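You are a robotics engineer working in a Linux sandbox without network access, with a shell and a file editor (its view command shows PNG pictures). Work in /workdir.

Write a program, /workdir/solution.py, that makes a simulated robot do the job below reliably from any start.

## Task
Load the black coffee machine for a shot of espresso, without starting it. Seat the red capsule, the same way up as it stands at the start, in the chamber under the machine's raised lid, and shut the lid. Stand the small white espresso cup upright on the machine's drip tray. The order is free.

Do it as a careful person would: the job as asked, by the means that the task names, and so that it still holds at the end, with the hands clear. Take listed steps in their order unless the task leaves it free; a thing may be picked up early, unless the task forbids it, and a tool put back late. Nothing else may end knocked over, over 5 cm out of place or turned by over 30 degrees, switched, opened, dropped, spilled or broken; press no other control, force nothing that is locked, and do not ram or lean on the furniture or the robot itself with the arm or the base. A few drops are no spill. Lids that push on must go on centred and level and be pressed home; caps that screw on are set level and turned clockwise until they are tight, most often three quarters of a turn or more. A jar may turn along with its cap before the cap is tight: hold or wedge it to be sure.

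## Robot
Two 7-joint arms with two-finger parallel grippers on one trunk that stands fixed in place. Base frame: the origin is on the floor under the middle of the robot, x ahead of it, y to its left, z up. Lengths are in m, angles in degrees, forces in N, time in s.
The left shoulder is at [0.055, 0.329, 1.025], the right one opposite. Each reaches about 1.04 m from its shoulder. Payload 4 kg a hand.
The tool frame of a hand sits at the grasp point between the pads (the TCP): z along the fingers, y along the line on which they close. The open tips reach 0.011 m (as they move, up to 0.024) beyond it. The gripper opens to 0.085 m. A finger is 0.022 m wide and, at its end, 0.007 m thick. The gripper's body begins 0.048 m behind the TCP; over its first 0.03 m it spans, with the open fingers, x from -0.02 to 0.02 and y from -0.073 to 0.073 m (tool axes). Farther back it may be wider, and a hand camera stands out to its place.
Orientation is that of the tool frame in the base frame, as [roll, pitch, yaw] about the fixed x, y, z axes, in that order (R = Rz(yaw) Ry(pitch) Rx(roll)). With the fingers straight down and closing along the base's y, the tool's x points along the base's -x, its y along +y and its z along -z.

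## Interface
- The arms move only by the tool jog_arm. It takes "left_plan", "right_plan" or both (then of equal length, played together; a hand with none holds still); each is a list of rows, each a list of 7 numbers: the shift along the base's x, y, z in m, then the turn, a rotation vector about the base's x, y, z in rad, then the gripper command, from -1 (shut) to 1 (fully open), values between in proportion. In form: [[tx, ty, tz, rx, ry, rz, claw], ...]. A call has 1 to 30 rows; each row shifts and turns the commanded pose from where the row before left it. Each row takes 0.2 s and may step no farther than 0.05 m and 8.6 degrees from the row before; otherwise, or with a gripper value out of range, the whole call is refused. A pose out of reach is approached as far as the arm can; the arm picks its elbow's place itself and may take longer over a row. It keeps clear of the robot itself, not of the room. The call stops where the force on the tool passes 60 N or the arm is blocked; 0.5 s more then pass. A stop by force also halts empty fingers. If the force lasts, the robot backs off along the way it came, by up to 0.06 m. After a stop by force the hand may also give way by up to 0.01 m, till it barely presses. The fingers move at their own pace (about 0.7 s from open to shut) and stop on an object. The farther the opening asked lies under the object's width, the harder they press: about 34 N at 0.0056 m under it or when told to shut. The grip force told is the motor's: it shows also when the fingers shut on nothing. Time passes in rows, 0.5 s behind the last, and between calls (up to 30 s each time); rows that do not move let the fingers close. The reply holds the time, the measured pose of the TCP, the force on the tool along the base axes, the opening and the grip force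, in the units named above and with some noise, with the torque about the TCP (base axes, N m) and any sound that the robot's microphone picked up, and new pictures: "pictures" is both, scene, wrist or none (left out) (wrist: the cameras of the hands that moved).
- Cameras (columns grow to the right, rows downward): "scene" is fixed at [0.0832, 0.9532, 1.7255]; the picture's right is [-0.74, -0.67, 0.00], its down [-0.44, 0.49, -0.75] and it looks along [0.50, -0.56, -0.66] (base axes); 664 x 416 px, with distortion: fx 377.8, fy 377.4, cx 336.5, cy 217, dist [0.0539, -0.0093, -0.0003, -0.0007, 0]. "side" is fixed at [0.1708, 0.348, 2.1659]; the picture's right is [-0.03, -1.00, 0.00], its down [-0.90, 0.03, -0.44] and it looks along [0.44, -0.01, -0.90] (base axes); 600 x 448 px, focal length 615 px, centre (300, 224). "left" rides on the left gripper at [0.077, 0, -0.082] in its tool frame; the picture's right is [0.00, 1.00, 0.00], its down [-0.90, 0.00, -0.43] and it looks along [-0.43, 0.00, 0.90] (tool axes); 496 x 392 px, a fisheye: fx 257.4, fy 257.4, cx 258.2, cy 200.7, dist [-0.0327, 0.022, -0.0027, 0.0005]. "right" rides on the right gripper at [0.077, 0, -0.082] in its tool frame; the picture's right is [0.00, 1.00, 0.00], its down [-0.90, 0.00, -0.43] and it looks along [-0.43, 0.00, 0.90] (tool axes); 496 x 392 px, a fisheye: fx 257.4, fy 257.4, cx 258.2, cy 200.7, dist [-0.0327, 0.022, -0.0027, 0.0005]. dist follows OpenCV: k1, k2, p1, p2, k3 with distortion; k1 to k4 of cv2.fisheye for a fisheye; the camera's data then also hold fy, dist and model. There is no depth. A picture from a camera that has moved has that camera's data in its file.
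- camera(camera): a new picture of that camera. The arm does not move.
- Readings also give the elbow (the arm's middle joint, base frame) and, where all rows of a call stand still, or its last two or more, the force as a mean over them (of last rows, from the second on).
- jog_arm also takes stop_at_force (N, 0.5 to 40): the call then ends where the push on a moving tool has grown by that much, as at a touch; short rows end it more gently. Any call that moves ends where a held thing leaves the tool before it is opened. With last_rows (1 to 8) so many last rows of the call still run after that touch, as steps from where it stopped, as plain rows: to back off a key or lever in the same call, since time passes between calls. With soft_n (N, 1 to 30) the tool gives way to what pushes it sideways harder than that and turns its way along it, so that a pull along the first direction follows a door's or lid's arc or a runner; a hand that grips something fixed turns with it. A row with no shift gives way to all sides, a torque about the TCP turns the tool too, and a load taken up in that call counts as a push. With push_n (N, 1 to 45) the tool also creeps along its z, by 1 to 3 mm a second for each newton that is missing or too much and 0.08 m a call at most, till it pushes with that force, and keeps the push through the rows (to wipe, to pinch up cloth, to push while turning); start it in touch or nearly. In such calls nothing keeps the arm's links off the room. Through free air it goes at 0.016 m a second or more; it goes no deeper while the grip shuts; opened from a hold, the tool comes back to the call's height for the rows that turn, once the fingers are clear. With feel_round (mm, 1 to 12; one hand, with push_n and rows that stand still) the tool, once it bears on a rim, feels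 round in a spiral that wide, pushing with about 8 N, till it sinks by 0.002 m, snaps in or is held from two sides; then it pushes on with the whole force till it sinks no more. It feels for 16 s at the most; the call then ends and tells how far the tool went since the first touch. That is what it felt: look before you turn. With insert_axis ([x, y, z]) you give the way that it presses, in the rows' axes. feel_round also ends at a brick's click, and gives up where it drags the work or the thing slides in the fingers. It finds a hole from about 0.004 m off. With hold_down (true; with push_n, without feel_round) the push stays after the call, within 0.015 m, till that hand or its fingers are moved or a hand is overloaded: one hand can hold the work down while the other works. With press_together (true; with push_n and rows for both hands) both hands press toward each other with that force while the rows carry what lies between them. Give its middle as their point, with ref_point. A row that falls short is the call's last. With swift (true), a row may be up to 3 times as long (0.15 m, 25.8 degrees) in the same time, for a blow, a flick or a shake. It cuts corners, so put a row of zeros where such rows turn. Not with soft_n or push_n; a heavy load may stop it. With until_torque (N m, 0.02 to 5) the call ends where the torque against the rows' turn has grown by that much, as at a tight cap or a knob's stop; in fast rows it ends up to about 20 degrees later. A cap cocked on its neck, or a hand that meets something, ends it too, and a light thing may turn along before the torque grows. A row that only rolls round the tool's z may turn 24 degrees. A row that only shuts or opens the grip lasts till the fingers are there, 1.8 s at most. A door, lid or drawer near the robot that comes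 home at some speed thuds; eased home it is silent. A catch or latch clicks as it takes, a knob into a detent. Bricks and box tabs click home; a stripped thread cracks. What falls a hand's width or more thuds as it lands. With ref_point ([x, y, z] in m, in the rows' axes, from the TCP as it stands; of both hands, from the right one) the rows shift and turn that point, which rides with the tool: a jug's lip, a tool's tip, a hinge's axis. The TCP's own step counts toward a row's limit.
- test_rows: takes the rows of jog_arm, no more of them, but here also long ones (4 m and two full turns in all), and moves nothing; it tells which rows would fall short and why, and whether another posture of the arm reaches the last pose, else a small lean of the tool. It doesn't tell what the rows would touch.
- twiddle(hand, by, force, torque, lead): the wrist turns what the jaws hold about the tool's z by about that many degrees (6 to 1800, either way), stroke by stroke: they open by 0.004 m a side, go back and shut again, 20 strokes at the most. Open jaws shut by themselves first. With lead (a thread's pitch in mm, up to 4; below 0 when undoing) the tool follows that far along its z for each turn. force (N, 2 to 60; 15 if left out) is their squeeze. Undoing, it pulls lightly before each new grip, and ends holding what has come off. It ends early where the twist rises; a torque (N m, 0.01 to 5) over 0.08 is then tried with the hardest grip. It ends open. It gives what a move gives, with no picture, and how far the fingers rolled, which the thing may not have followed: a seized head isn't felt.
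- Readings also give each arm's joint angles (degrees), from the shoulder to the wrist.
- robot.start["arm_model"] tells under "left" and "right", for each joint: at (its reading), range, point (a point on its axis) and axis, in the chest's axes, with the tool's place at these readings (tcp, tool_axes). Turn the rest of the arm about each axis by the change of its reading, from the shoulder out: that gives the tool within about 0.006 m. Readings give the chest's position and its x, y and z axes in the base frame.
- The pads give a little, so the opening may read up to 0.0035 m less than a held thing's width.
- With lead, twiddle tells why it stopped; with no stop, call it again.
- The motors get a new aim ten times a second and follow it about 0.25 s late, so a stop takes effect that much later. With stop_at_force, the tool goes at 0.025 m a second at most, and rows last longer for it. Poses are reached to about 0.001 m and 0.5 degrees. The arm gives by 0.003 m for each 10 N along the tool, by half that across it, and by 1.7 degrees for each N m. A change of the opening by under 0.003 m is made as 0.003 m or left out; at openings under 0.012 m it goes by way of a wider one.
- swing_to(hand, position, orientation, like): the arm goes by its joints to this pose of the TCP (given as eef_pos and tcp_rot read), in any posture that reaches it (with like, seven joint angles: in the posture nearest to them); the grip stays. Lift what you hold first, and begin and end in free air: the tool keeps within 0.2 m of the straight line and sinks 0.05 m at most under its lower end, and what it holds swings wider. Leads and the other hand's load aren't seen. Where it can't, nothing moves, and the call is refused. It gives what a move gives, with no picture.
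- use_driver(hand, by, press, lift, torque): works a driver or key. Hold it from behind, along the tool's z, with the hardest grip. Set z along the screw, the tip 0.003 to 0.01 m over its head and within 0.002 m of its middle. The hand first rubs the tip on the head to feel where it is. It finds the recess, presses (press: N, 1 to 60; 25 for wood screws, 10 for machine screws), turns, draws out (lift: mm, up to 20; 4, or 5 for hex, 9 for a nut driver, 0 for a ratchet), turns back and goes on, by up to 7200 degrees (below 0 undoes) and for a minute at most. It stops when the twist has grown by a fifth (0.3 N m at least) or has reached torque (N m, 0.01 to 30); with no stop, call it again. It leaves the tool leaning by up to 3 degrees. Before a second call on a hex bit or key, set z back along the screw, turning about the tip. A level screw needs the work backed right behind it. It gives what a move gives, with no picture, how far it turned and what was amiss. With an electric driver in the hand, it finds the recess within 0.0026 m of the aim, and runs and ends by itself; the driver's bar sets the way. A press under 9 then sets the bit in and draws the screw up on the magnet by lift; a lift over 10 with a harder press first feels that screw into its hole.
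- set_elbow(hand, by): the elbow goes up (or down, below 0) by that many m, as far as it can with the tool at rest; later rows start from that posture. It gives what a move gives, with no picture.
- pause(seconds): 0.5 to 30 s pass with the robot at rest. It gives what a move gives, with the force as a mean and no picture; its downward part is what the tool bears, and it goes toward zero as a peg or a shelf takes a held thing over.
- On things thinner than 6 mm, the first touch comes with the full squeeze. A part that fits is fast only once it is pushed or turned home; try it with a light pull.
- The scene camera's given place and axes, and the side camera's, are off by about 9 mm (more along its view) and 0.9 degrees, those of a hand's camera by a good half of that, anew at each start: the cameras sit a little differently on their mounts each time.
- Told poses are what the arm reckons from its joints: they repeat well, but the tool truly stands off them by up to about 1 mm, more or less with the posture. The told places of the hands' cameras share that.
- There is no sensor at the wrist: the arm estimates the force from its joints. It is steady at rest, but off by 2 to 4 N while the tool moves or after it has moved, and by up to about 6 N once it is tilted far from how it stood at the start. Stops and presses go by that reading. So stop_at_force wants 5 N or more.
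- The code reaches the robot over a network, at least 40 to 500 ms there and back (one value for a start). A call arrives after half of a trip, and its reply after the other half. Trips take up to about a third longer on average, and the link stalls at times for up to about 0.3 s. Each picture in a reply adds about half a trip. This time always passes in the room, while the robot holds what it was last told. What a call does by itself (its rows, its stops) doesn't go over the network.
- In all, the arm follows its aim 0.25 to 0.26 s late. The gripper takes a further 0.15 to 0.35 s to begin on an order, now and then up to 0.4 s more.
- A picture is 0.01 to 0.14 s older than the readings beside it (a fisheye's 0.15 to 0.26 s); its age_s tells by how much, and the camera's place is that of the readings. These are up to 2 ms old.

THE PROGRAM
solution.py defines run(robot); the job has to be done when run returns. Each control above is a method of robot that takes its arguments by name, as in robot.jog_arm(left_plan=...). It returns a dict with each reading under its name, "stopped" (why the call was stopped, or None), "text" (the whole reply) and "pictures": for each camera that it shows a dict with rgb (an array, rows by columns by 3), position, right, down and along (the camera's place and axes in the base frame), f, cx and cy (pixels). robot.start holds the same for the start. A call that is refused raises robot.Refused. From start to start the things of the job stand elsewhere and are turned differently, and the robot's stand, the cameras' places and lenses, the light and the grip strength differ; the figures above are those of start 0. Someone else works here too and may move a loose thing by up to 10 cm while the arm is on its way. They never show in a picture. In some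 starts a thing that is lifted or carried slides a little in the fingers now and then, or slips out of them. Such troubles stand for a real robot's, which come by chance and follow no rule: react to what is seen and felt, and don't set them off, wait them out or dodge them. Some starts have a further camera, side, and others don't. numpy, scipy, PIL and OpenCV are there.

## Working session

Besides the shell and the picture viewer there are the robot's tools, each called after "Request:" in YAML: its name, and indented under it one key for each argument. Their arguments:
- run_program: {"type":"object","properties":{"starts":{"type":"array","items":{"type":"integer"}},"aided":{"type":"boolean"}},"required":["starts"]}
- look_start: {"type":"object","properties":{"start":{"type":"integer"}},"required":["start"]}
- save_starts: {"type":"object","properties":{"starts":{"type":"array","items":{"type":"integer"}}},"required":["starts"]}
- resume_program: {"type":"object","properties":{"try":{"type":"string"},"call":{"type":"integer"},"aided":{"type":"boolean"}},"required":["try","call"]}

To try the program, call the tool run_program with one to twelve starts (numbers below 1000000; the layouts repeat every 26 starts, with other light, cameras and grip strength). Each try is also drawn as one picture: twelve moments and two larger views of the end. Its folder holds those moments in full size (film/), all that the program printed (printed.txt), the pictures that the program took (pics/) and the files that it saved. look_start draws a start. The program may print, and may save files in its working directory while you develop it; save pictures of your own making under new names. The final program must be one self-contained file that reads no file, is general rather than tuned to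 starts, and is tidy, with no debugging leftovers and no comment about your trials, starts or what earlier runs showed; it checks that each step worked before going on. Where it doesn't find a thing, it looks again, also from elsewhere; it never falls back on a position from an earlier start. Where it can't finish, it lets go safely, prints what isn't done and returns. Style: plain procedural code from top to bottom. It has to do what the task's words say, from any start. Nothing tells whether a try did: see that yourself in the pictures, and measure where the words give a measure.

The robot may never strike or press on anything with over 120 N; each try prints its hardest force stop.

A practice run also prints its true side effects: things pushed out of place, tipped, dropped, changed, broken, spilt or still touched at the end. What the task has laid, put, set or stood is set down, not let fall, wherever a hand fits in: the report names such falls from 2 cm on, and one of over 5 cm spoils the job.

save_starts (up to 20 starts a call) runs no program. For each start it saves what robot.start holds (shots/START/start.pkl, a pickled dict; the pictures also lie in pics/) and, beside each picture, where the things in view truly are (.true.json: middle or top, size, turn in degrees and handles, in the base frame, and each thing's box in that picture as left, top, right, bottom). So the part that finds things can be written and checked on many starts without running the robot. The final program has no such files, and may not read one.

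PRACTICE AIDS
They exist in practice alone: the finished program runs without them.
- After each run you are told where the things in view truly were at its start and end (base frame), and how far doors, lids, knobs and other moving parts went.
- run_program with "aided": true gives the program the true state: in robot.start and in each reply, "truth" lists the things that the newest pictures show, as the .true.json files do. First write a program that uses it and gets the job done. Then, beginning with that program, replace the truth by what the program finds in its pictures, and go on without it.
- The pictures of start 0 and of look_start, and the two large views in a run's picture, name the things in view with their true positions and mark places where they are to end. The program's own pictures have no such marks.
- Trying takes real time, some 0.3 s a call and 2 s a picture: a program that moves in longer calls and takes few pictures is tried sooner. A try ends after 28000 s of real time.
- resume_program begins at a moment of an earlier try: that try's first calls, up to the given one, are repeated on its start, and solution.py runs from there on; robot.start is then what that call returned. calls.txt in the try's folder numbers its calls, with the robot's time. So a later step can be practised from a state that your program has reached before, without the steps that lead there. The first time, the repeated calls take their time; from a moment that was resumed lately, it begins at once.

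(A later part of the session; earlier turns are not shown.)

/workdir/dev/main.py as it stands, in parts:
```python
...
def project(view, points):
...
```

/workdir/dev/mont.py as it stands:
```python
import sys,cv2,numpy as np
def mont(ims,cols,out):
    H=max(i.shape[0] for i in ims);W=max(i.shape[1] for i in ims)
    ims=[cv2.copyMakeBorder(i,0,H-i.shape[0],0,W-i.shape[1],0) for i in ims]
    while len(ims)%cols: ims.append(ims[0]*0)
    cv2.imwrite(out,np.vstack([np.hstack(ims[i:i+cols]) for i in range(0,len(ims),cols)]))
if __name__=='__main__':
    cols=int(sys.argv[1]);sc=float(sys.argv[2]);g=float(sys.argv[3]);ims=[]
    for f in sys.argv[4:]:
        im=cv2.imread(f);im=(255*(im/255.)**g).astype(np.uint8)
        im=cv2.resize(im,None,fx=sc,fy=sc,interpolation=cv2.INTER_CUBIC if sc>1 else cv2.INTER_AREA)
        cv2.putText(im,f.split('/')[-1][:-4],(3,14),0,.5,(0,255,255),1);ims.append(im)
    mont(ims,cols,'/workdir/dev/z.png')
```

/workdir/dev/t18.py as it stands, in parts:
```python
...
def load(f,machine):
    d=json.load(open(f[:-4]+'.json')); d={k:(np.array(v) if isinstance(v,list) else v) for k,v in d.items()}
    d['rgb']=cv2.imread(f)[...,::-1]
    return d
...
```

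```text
truly, at the start (base frame, m): coffee capsule middle [0.727, 0.521, 0.933], turned -70.0 degrees; capsule chamber top [0.821, 0.38, 1.11], turned 0.0 degrees; capsule lid middle [0.857, 0.38, 1.195], turned to 62.0 degrees (shut 0.0, open 80.0); espresso cup middle [0.741, 0.096, 0.949], turned -9.0 degrees; coffee machine drip tray top [0.812, 0.38, 0.936], turned 0.0 degrees; hob four zone key middle [0.624, -0.355, 0.926], slid to -0.0 (shut 0.0, open 0.002); hob three zone key middle [0.624, -0.315, 0.926], slid to -0.0 (shut 0.0, open 0.002); hob two zone key middle [0.624, -0.275, 0.926], slid to -0.0 (shut 0.0, open 0.002); coffee capsule middle [0.645, 0.32, 0.933], turned 0.0 degrees; hob one zone key middle [0.624, -0.235, 0.926], slid to -0.0 (shut 0.0, open 0.002); hob plus key middle [0.624, -0.175, 0.926], slid to -0.0 (shut 0.0, open 0.002); oven temperature dial middle [0.564, -0.375, 0.82], turned to 0.0 degrees (shut 0.0, open 260.0); hob minus key middle [0.624, -0.135, 0.926], slid to -0.0 (shut 0.0, open 0.002); hob power key middle [0.624, -0.095, 0.926], slid to -0.0 (shut 0.0, open 0.002)
truly, at the end (base frame, m): coffee capsule middle [0.821, 0.38, 1.123], turned -77.0 degrees; capsule chamber top [0.821, 0.38, 1.11], turned 0.0 degrees; capsule lid middle [0.827, 0.38, 1.147], turned to -0.0 degrees (shut 0.0, open 80.0); espresso cup middle [0.819, 0.393, 0.965], turned 46.0 degrees; coffee machine drip tray top [0.812, 0.38, 0.936], turned 0.0 degrees; hob four zone key middle [0.624, -0.355, 0.926], slid to -0.0 (shut 0.0, open 0.002); hob three zone key middle [0.624, -0.315, 0.926], slid to -0.0 (shut 0.0, open 0.002); hob two zone key middle [0.624, -0.275, 0.926], slid to -0.0 (shut 0.0, open 0.002); coffee capsule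 middle [0.645, 0.32, 0.933], turned 0.0 degrees; hob one zone key middle [0.624, -0.235, 0.926], slid to -0.0 (shut 0.0, open 0.002); hob plus key middle [0.624, -0.175, 0.926], slid to -0.0 (shut 0.0, open 0.002); oven temperature dial middle [0.564, -0.375, 0.82], turned to 0.0 degrees (shut 0.0, open 260.0); hob minus key middle [0.624, -0.135, 0.926], slid to -0.0 (shut 0.0, open 0.002); hob power key middle [0.624, -0.095, 0.926], slid to -0.0 (shut 0.0, open 0.002); used capsule pot middle [0.8, 0.245, 0.995], turned 0.0 degrees; microwave power dial middle [0.76, 0.626, 1.114], turned to 180.0 degrees (shut 0.0, open 180.0)
truly, parts that move: capsule lid turns from 0 (shut) to 80 (open) degrees: 62 at the start, -0 to 62 on the way, -0 at the end; hob four zone key slides from 0 (shut) to 2 (open) mm: -0 at the start, -0 to -0 on the way, -0 at the end; hob three zone key slides from 0 (shut) to 2 (open) mm: -0 at the start, -0 to -0 on the way, -0 at the end; hob two zone key slides from 0 (shut) to 2 (open) mm: -0 at the start, -0 to -0 on the way, -0 at the end; hob one zone key slides from 0 (shut) to 2 (open) mm: -0 at the start, -0 to -0 on the way, -0 at the end; hob plus key slides from 0 (shut) to 2 (open) mm: -0 at the start, -0 to -0 on the way, -0 at the end; oven temperature dial turns from 0 (shut) to 260 (open) degrees: 0 at the start, 0 to 0 on the way, 0 at the end; hob minus key slides from 0 (shut) to 2 (open) mm: -0 at the start, -0 to -0 on the way, -0 at the end
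The cup is not in the hand; looking for it again.
Done: cup on the tray, capsule seated, lid shut.

start 285: the program ran to its end; ended at 142 s after 70 calls; force stops 0; side effects: none; picture: runs/047_start285/film.png
truly, at the start (base frame, m): coffee capsule middle [0.686, 0.327, 0.933], turned 154.0 degrees; capsule chamber top [0.821, 0.28, 1.11], turned 0.0 degrees; capsule lid middle [0.857, 0.28, 1.195], turned to 62.0 degrees (shut 0.0, open 80.0); espresso cup middle [0.691, 0.005, 0.949], turned -177.0 degrees; coffee machine drip tray top [0.812, 0.28, 0.936], turned 0.0 degrees; hob one zone key middle [0.624, -0.335, 0.926], slid to -0.0 (shut 0.0, open 0.002); hob two zone key middle [0.624, -0.375, 0.926], slid to -0.0 (shut 0.0, open 0.002); hob plus key middle [0.624, -0.275, 0.926], slid to -0.0 (shut 0.0, open 0.002); hob three zone key middle [0.624, -0.415, 0.926], slid to -0.0 (shut 0.0, open 0.002); hob minus key middle [0.624, -0.235, 0.926], slid to -0.0 (shut 0.0, open 0.002); hob four zone key middle [0.624, -0.455, 0.926], slid to -0.0 (shut 0.0, open 0.002); hob power key middle [0.624, -0.195, 0.926], slid to -0.0 (shut 0.0, open 0.002); coffee capsule middle [0.645, 0.22, 0.933], turned 0.0 degrees; oven temperature dial middle [0.564, -0.475, 0.82], turned to 0.0 degrees (shut 0.0, open 260.0); oven mode dial middle [0.564, -0.135, 0.82], turned to 0.0 degrees (shut 0.0, open 270.0); microwave power dial middle [0.76, 0.526, 1.114], turned to 180.0 degrees (shut 0.0, open 180.0)
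truly, at the end (base frame, m): coffee capsule middle [0.82, 0.28, 1.123], turned 150.0 degrees; capsule chamber top [0.821, 0.28, 1.11], turned 0.0 degrees; capsule lid middle [0.827, 0.28, 1.147], turned to -0.0 degrees (shut 0.0, open 80.0); espresso cup middle [0.79, 0.274, 0.965], turned -160.0 degrees; coffee machine drip tray top [0.812, 0.28, 0.936], turned 0.0 degrees; hob one zone key middle [0.624, -0.335, 0.926], slid to -0.0 (shut 0.0, open 0.002); hob two zone key middle [0.624, -0.375, 0.926], slid to -0.0 (shut 0.0, open 0.002); hob plus key middle [0.624, -0.275, 0.926], slid to -0.0 (shut 0.0, open 0.002); hob three zone key middle [0.624, -0.415, 0.926], slid to -0.0 (shut 0.0, open 0.002); coffee capsule middle [0.645, 0.22, 0.933], turned 0.0 degrees; hob minus key middle [0.624, -0.235, 0.926], slid to -0.0 (shut 0.0, open 0.002); hob four zone key middle [0.624, -0.455, 0.926], slid to -0.0 (shut 0.0, open 0.002); hob power key middle [0.624, -0.195, 0.926], slid to -0.0 (shut 0.0, open 0.002); oven temperature dial middle [0.564, -0.475, 0.82], turned to 0.0 degrees (shut 0.0, open 260.0); used capsule pot middle [0.8, 0.145, 0.995], turned 0.0 degrees; oven mode dial middle [0.564, -0.135, 0.82], turned to 0.0 degrees (shut 0.0, open 270.0)
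truly, parts that move: capsule lid turns from 0 (shut) to 80 (open) degrees: 62 at the start, -0 to 62 on the way, -0 at the end; hob one zone key slides from 0 (shut) to 2 (open) mm: -0 at the start, -0 to -0 on the way, -0 at the end; hob two zone key slides from 0 (shut) to 2 (open) mm: -0 at the start, -0 to -0 on the way, -0 at the end; hob plus key slides from 0 (shut) to 2 (open) mm: -0 at the start, -0 to -0 on the way, -0 at the end; hob three zone key slides from 0 (shut) to 2 (open) mm: -0 at the start, -0 to -0 on the way, -0 at the end; hob minus key slides from 0 (shut) to 2 (open) mm: -0 at the start, -0 to -0 on the way, -0 at the end; hob four zone key slides from 0 (shut) to 2 (open) mm: -0 at the start, -0 to -0 on the way, -0 at the end; hob power key slides from 0 (shut) to 2 (open) mm: -0 at the start, -0 to -0 on the way, -0 at the end
Done: cup on the tray, capsule seated, lid shut.

start 286: the program ran to its end; ended at 225 s after 114 calls; force stops 0; side effects: none; picture: runs/047_start286/film.png
truly, at the start (base frame, m): coffee capsule middle [0.572, 0.519, 0.933], turned 177.0 degrees; capsule chamber top [0.821, 0.43, 1.11], turned 0.0 degrees; capsule lid middle [0.857, 0.43, 1.195], turned to 62.0 degrees (shut 0.0, open 80.0); espresso cup middle [0.661, 0.16, 0.949], turned -39.0 degrees; coffee machine drip tray top [0.812, 0.43, 0.936], turned 0.0 degrees; hob four zone key middle [0.624, -0.305, 0.926], slid to -0.0 (shut 0.0, open 0.002); hob three zone key middle [0.624, -0.265, 0.926], slid to -0.0 (shut 0.0, open 0.002); hob two zone key middle [0.624, -0.225, 0.926], slid to -0.0 (shut 0.0, open 0.002); hob one zone key middle [0.624, -0.185, 0.926], slid to -0.0 (shut 0.0, open 0.002); oven temperature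 dial middle [0.564, -0.325, 0.82], turned to 0.0 degrees (shut 0.0, open 260.0); hob plus key middle [0.624, -0.125, 0.926], slid to -0.0 (shut 0.0, open 0.002); hob minus key middle [0.624, -0.085, 0.926], slid to -0.0 (shut 0.0, open 0.002); tap spout middle [0.279, 1.067, 1.192], turned to 0.0 degrees (shut 0.0, open 60.0); hob power key middle [0.624, -0.045, 0.926], slid to -0.0 (shut 0.0, open 0.002)
truly, at the end (base frame, m): coffee capsule middle [0.82, 0.433, 1.123], turned -152.0 degrees; capsule chamber top [0.821, 0.43, 1.11], turned 0.0 degrees; capsule lid middle [0.827, 0.43, 1.147], turned to -0.0 degrees (shut 0.0, open 80.0); espresso cup middle [0.818, 0.417, 0.965], turned -47.0 degrees; coffee machine drip tray top [0.812, 0.43, 0.936], turned 0.0 degrees; hob four zone key middle [0.624, -0.305, 0.926], slid to -0.0 (shut 0.0, open 0.002); hob three zone key middle [0.624, -0.265, 0.926], slid to -0.0 (shut 0.0, open 0.002); coffee capsule middle [0.645, 0.37, 0.933], turned 0.0 degrees; hob two zone key middle [0.624, -0.225, 0.926], slid to -0.0 (shut 0.0, open 0.002); hob one zone key middle [0.624, -0.185, 0.926], slid to -0.0 (shut 0.0, open 0.002); oven temperature dial middle [0.564, -0.325, 0.82], turned to 0.0 degrees (shut 0.0, open 260.0); hob plus key middle [0.624, -0.125, 0.926], slid to -0.0 (shut 0.0, open 0.002); hob minus key middle [0.624, -0.085, 0.926], slid to -0.0 (shut 0.0, open 0.002); used capsule pot middle [0.8, 0.295, 0.995], turned 0.0 degrees; hob power key middle [0.624, -0.045, 0.926], slid to -0.0 (shut 0.0, open 0.002); microwave power dial middle [0.76, 0.676, 1.114], turned to 180.0 degrees (shut 0.0, open 180.0)
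truly, parts that move: capsule lid turns from 0 (shut) to 80 (open) degrees: 62 at the start, -0 to 62 on the way, -0 at the end; hob four zone key slides from 0 (shut) to 2 (open) mm: -0 at the start, -0 to -0 on the way, -0 at the end; hob three zone key slides from 0 (shut) to 2 (open) mm: -0 at the start, -0 to -0 on the way, -0 at the end; hob two zone key slides from 0 (shut) to 2 (open) mm: -0 at the start, -0 to -0 on the way, -0 at the end; hob one zone key slides from 0 (shut) to 2 (open) mm: -0 at the start, -0 to -0 on the way, -0 at the end; oven temperature dial turns from 0 (shut) to 260 (open) degrees: 0 at the start, 0 to 0 on the way, 0 at the end; hob plus key slides from 0 (shut) to 2 (open) mm: -0 at the start, -0 to -0 on the way, -0 at the end; hob minus key slides from 0 (shut) to 2 (open) mm: -0 at the start, -0 to -0 on the way, -0 at the end
The capsule is not in the hand; looking for it again.
Done: cup on the tray, capsule seated, lid shut.

start 287: the program ran to its end; ended at 134 s after 69 calls; force stops 0; side effects: none; picture: runs/047_start287/film.png
truly, at the start (base frame, m): coffee capsule middle [0.8, -0.276, 0.933], turned -109.0 degrees; capsule chamber top [0.849, -0.453, 1.11], turned -45.0 degrees; capsule lid middle [0.874, -0.478, 1.195], turned to 62.0 degrees (shut 0.0, open 80.0); espresso cup middle [0.571, -0.556, 0.949], turned -52.0 degrees; coffee machine drip tray top [0.843, -0.447, 0.936], turned -45.0 degrees; coffee capsule middle [0.682, -0.371, 0.933], turned -45.0 degrees; hob power key middle [0.374, -0.65, 0.926], slid to -0.0 (shut 0.0, open 0.002); oven mode dial middle [0.374, -0.565, 0.82], turned to 0.0 degrees (shut 0.0, open 270.0); hob minus key middle [0.346, -0.678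, 0.926], slid to -0.0 (shut 0.0, open 0.002); hob plus key middle [0.317, -0.706, 0.926], slid to -0.0 (shut 0.0, open 0.002); used capsule pot middle [0.739, -0.534, 0.995], turned -45.0 degrees
truly, at the end (base frame, m): coffee capsule middle [0.848, -0.453, 1.123], turned -123.0 degrees; capsule chamber top [0.849, -0.453, 1.11], turned -45.0 degrees; capsule lid middle [0.853, -0.457, 1.147], turned to -0.0 degrees (shut 0.0, open 80.0); espresso cup middle [0.839, -0.461, 0.965], turned -92.0 degrees; coffee machine drip tray top [0.843, -0.447, 0.936], turned -45.0 degrees; coffee capsule middle [0.682, -0.371, 0.933], turned -45.0 degrees; used capsule pot middle [0.739, -0.534, 0.995], turned -45.0 degrees; microwave power dial middle [0.981, -0.236, 1.114], turned to 180.0 degrees (shut 0.0, open 180.0)
truly, parts that move: capsule lid turns from 0 (shut) to 80 (open) degrees: 62 at the start, 0 to 62 on the way, -0 at the end; hob power key slides from 0 (shut) to 2 (open) mm: -0 at the start, -0 to -0 on the way, -0 at the end; oven mode dial turns from 0 (shut) to 270 (open) degrees: 0 at the start, 0 to 0 on the way, 0 at the end; hob minus key slides from 0 (shut) to 2 (open) mm: -0 at the start, -0 to -0 on the way, -0 at the end; hob plus key slides from 0 (shut) to 2 (open) mm: -0 at the start, -0 to -0 on the way, -0 at the end; microwave power dial turns from 0 (shut) to 180 (open) degrees: 180 at the start, 180 to 180 on the way, 180 at the end; microwave timer dial turns from 0 (shut) to 300 (open) degrees: -0 at the start, -0 to -0 on the way, -0 at the end; microwave door turns from 0 (shut) to 100 (open) degrees: 0 at the start, 0 to 0 on the way, 0 at the end
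Done: cup on the tray, capsule seated, lid shut.

start 288: the program ran to its end; ended at 129 s after 72 calls; force stops 0; side effects: none; picture: runs/047_start288/film.png
truly, at the start (base frame, m): coffee capsule middle [0.664, 0.58, 0.933], turned -114.0 degrees; capsule chamber top [0.821, 0.43, 1.11], turned 0.0 degrees; capsule lid middle [0.857, 0.43, 1.195], turned to 62.0 degrees (shut 0.0, open 80.0); espresso cup middle [0.65, 0.22, 0.949], turned -114.0 degrees; coffee machine drip tray top [0.812, 0.43, 0.936], turned 0.0 degrees; hob four zone key middle [0.624, -0.305, 0.926], slid to -0.0 (shut 0.0, open 0.002); hob three zone key middle [0.624, -0.265, 0.926], slid to -0.0 (shut 0.0, open 0.002); hob two zone key middle [0.624, -0.225, 0.926], slid to -0.0 (shut 0.0, open 0.002); hob one zone key middle [0.624, -0.185, 0.926], slid to -0.0 (shut 0.0, open 0.002); oven temperature dial middle [0.564, -0.325, 0.82], turned to 0.0 degrees (shut 0.0, open 260.0); hob plus key middle [0.624, -0.125, 0.926], slid to -0.0 (shut 0.0, open 0.002); hob minus key middle [0.624, -0.085, 0.926], slid to -0.0 (shut 0.0, open 0.002); tap spout middle [0.279, 1.067, 1.192], turned to 0.0 degrees (shut 0.0, open 60.0); hob power key middle [0.624, -0.045, 0.926], slid to -0.0 (shut 0.0, open 0.002)
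truly, at the end (base frame, m): coffee capsule middle [0.822, 0.43, 1.123], turned -149.0 degrees; capsule chamber top [0.821, 0.43, 1.11], turned 0.0 degrees; capsule lid middle [0.827, 0.43, 1.147], turned to -0.0 degrees (shut 0.0, open 80.0); espresso cup middle [0.792, 0.421, 0.965], turned -149.0 degrees; coffee machine drip tray top [0.812, 0.43, 0.936], turned 0.0 degrees; hob four zone key middle [0.624, -0.305, 0.926], slid to -0.0 (shut 0.0, open 0.002); hob three zone key middle [0.624, -0.265, 0.926], slid to -0.0 (shut 0.0, open 0.002); coffee capsule middle [0.645, 0.37, 0.933], turned 0.0 degrees; hob two zone key middle [0.624, -0.225, 0.926], slid to -0.0 (shut 0.0, open 0.002); hob one zone key middle [0.624, -0.185, 0.926], slid to -0.0 (shut 0.0, open 0.002); oven temperature dial middle [0.564, -0.325, 0.82], turned to 0.0 degrees (shut 0.0, open 260.0); hob plus key middle [0.624, -0.125, 0.926], slid to -0.0 (shut 0.0, open 0.002); hob minus key middle [0.624, -0.085, 0.926], slid to -0.0 (shut 0.0, open 0.002); used capsule pot middle [0.8, 0.295, 0.995], turned 0.0 degrees; hob power key middle [0.624, -0.045, 0.926], slid to -0.0 (shut 0.0, open 0.002); microwave power dial middle [0.76, 0.676, 1.114], turned to 180.0 degrees (shut 0.0, open 180.0)
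truly, parts that move: capsule lid turns from 0 (shut) to 80 (open) degrees: 62 at the start, -0 to 62 on the way, -0 at the end; hob four zone key slides from 0 (shut) to 2 (open) mm: -0 at the start, -0 to -0 on the way, -0 at the end; hob three zone key slides from 0 (shut) to 2 (open) mm: -0 at the start, -0 to -0 on the way, -0 at the end; hob two zone key slides from 0 (shut) to 2 (open) mm: -0 at the start, -0 to -0 on the way, -0 at the end; hob one zone key slides from 0 (shut) to 2 (open) mm: -0 at the start, -0 to -0 on the way, -0 at the end; oven temperature dial turns from 0 (shut) to 260 (open) degrees: 0 at the start, 0 to 0 on the way, 0 at the end; hob plus key slides from 0 (shut) to 2 (open) mm: -0 at the start, -0 to -0 on the way, -0 at the end; hob minus key slides from 0 (shut) to 2 (open) mm: -0 at the start, -0 to -0 on the way, -0 at the end
Done: cup on the tray, capsule seated, lid shut.
```

```bash
cd /workdir && cat > dev/seated_sheet.py <<'EOF'
import sys, glob, re; sys.path[:0]=['/workdir/dev']
import numpy as np, cv2, lib, mont
ims=[]
for d in sorted(glob.glob(f'runs/{sys.argv[1]}_start*')):
    n=int(d.split('start')[1]); _,_,R,o=lib.load(n%26); ch=o+[0,0,1.13]
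    pics=[p for p in sorted(glob.glob(d+'/pics/*.png')) if re.search(r'_(left|right)\.png$',p)]
    near=[c for c in map(lib.loadpic,pics) if c['position'][2]>1.25 and np.linalg.norm((c['position']-ch)[:2])<0.2]
    c=near[-1]; u,v=lib.project(c,ch)[0].astype(int)
    t=cv2.resize(c['rgb'][v-45:v+45,u-45:u+45,::-1],(225,225),interpolation=cv2.INTER_CUBIC)
    t=(255*(t/255.)**.7).astype(np.uint8); cv2.putText(t,str(n),(3,16),0,.6,(0,255,255),1); ims.append(t)
mont.mont(ims,6,'dev/z.png')
ims=[]
for n in sys.argv[2:]:
    for p in [p for p in sorted(glob.glob(f'runs/{sys.argv[1]}_start{n}/pics/*.png')) if re.search(r'_(left|right)\.png$',p)][6:20]:
        t=cv2.resize(cv2.imread(p),None,fx=.45,fy=.45,interpolation=cv2.INTER_AREA); cv2.putText(t,n+' '+p.split('/')[-1][:3],(3,12),0,.45,(0,255,255),1); ims.append(t)
if ims: mont.mont(ims,7,'dev/z2.png')
EOF
python3 dev/seated_sheet.py 047 283 286
```

```text
(no output)
```

View /workdir/dev/z.png

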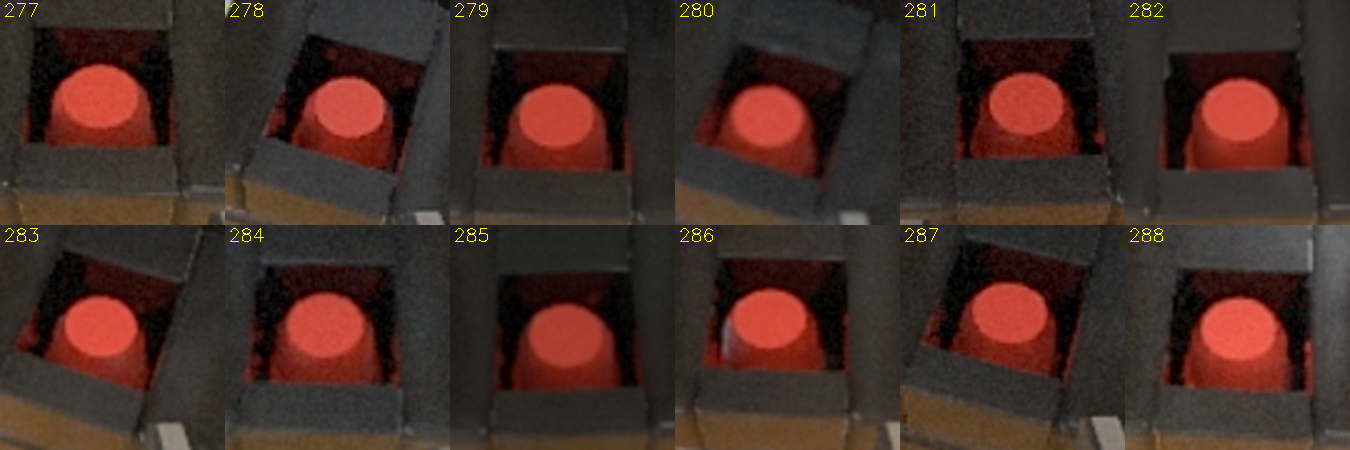

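View /workdir/dev/z2.png

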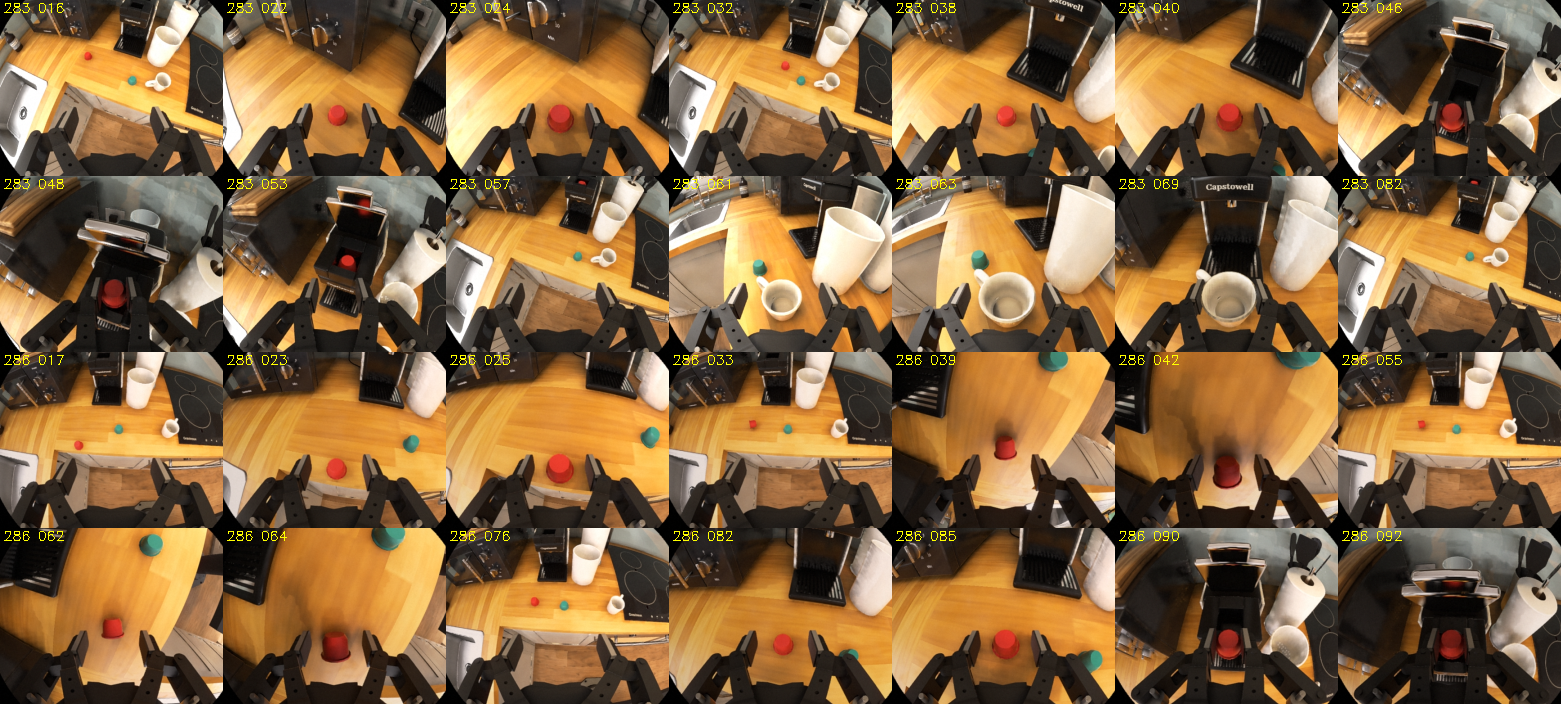

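```bash
cd /workdir && sed -n 48,76p runs/047_start283/calls.txt | tr '\n' ';'; echo; ls runs/047_start283/pics/*right.png | xargs -n1 basename | tr '\n' ' '; echo; sed -n 36,52p runs/047_start287/calls.txt | tr '\n' ';'; ls runs/047_start283/film; for n in 282; do ls runs/047_start$n/pics/*left.png | xargs -n1 basename | tr '\n' ' '; done; python3 dev/mont.py 4 0.8 1 $(ls runs/047_start283/pics/*_right.png | sed -n '20,27p') $(ls runs/047_start282/pics/*_left.png | sed -n '13,24p')
```

```text
48 80.5 s jog_arm;49 80.7 s camera;50 83.7 s jog_arm;51 83.8 s camera;52 89.1 s jog_arm;53 90.9 s jog_arm;54 94.2 s jog_arm;55 94.4 s camera;56 95.7 s jog_arm;57 96.7 s jog_arm;58 100.0 s jog_arm;59 105.4 s jog_arm;60 107.2 s jog_arm;61 109.0 s jog_arm;62 112.0 s jog_arm;63 126.4 s swing_to;64 126.5 s camera;65 127.1 s test_rows;66 130.1 s jog_arm;67 130.2 s camera;68 133.3 s jog_arm;69 133.5 s camera;70 135.6 s jog_arm;71 137.4 s jog_arm;72 140.2 s jog_arm;73 140.3 s camera;74 145.7 s jog_arm;75 148.7 s jog_arm;76 150.4 s jog_arm;
000_right.png 006_right.png 009_right.png 011_right.png 013_right.png 016_right.png 022_right.png 024_right.png 032_right.png 038_right.png 040_right.png 046_right.png 048_right.png 053_right.png 057_right.png 061_right.png 063_right.png 069_right.png 082_right.png 085_right.png 088_right.png 092_right.png 098_right.png 124_right.png 
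36 62.5 s camera;37 65.5 s jog_arm;38 65.7 s camera;39 68.2 s jog_arm;40 70.1 s jog_arm;41 75.1 s jog_arm;42 75.3 s camera;43 80.6 s jog_arm;44 83.2 s jog_arm;45 85.5 s jog_arm;46 88.3 s jog_arm;47 88.5 s camera;48 91.0 s jog_arm;49 94.6 s jog_arm;50 96.8 s jog_arm;51 102.7 s jog_arm;52 104.3 s jog_arm;00_0s.png
01_7s.png
02_31s.png
03_45s.png
04_62s.png
05_73s.png
06_94s.png
07_105s.png
08_133s.png
09_156s.png
10_186s.png
11_197s.png
000_left.png 006_left.png 009_left.png 011_left.png 014_left.png 016_left.png 023_left.png 025_left.png 031_left.png 033_left.png 048_left.png 054_left.png 057_left.png 062_left.png 064_left.png 069_left.png 075_left.png 078_left.png 081_left.png 086_left.png 092_left.png 120_left.png 
```

View /workdir/dev/z.png

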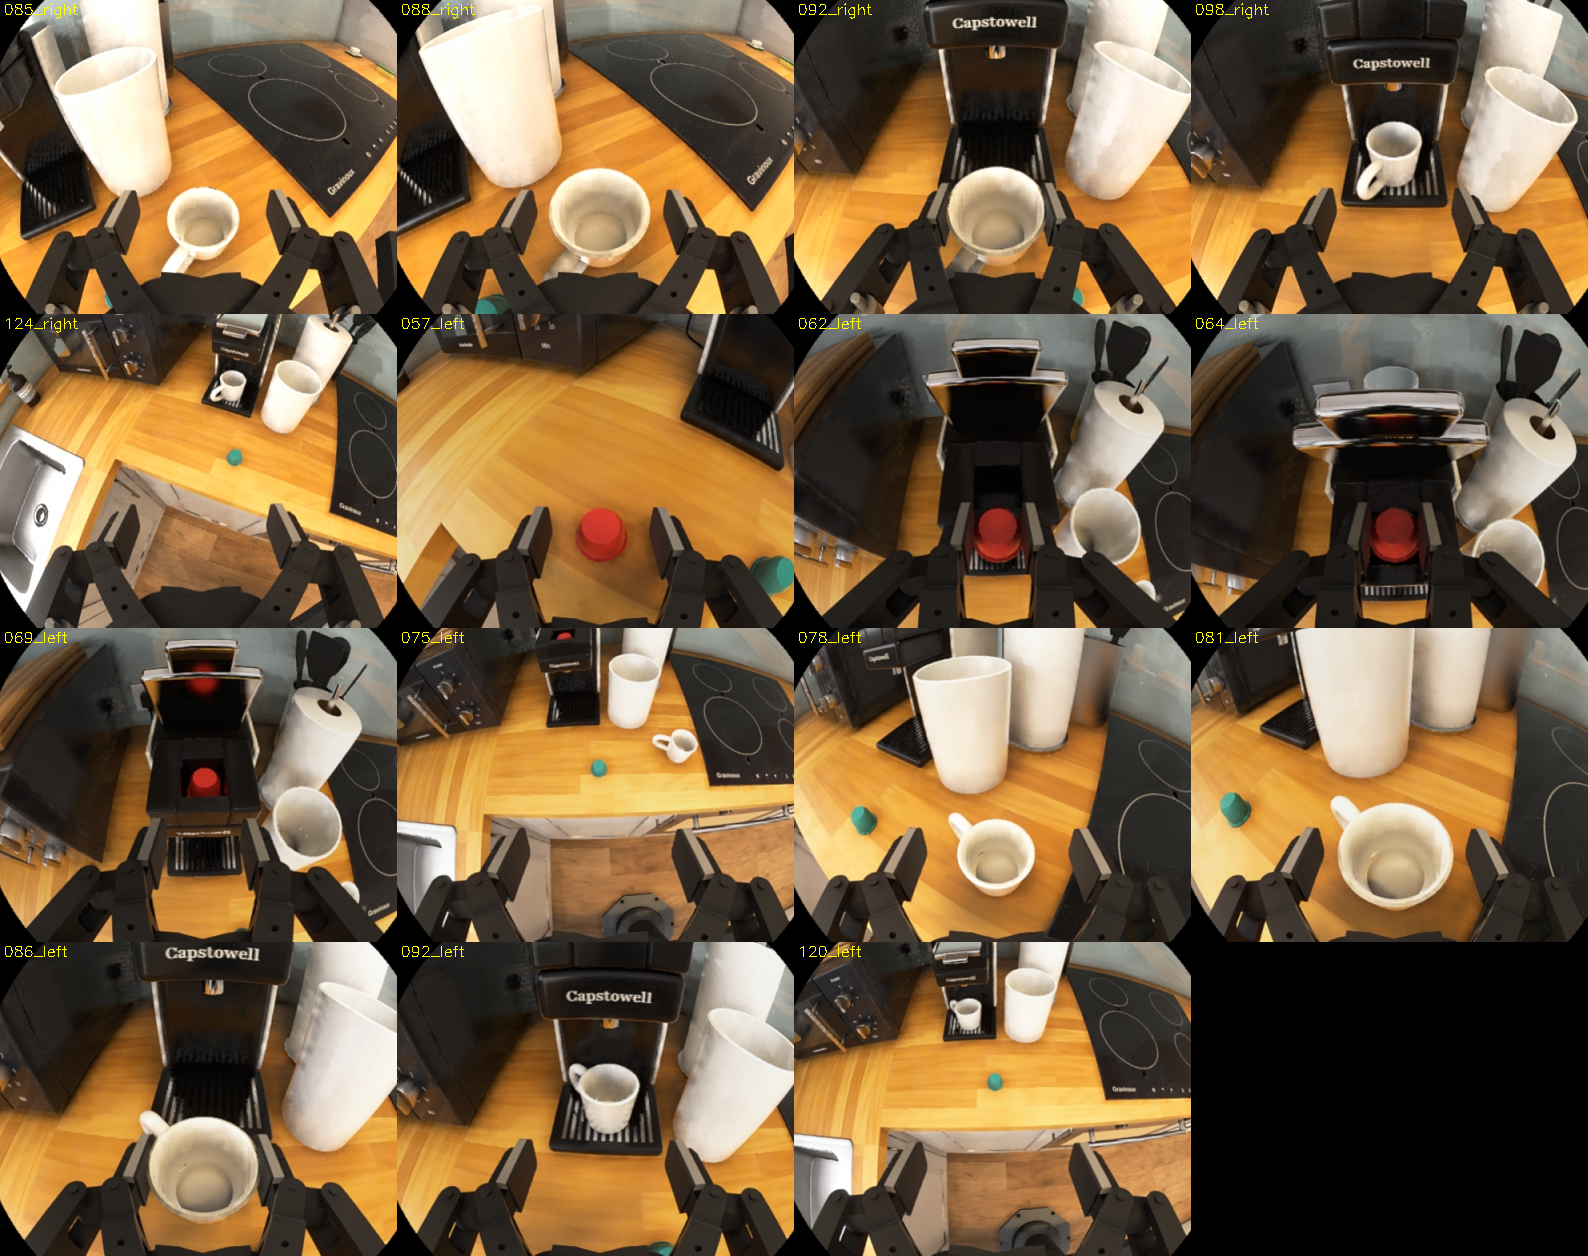

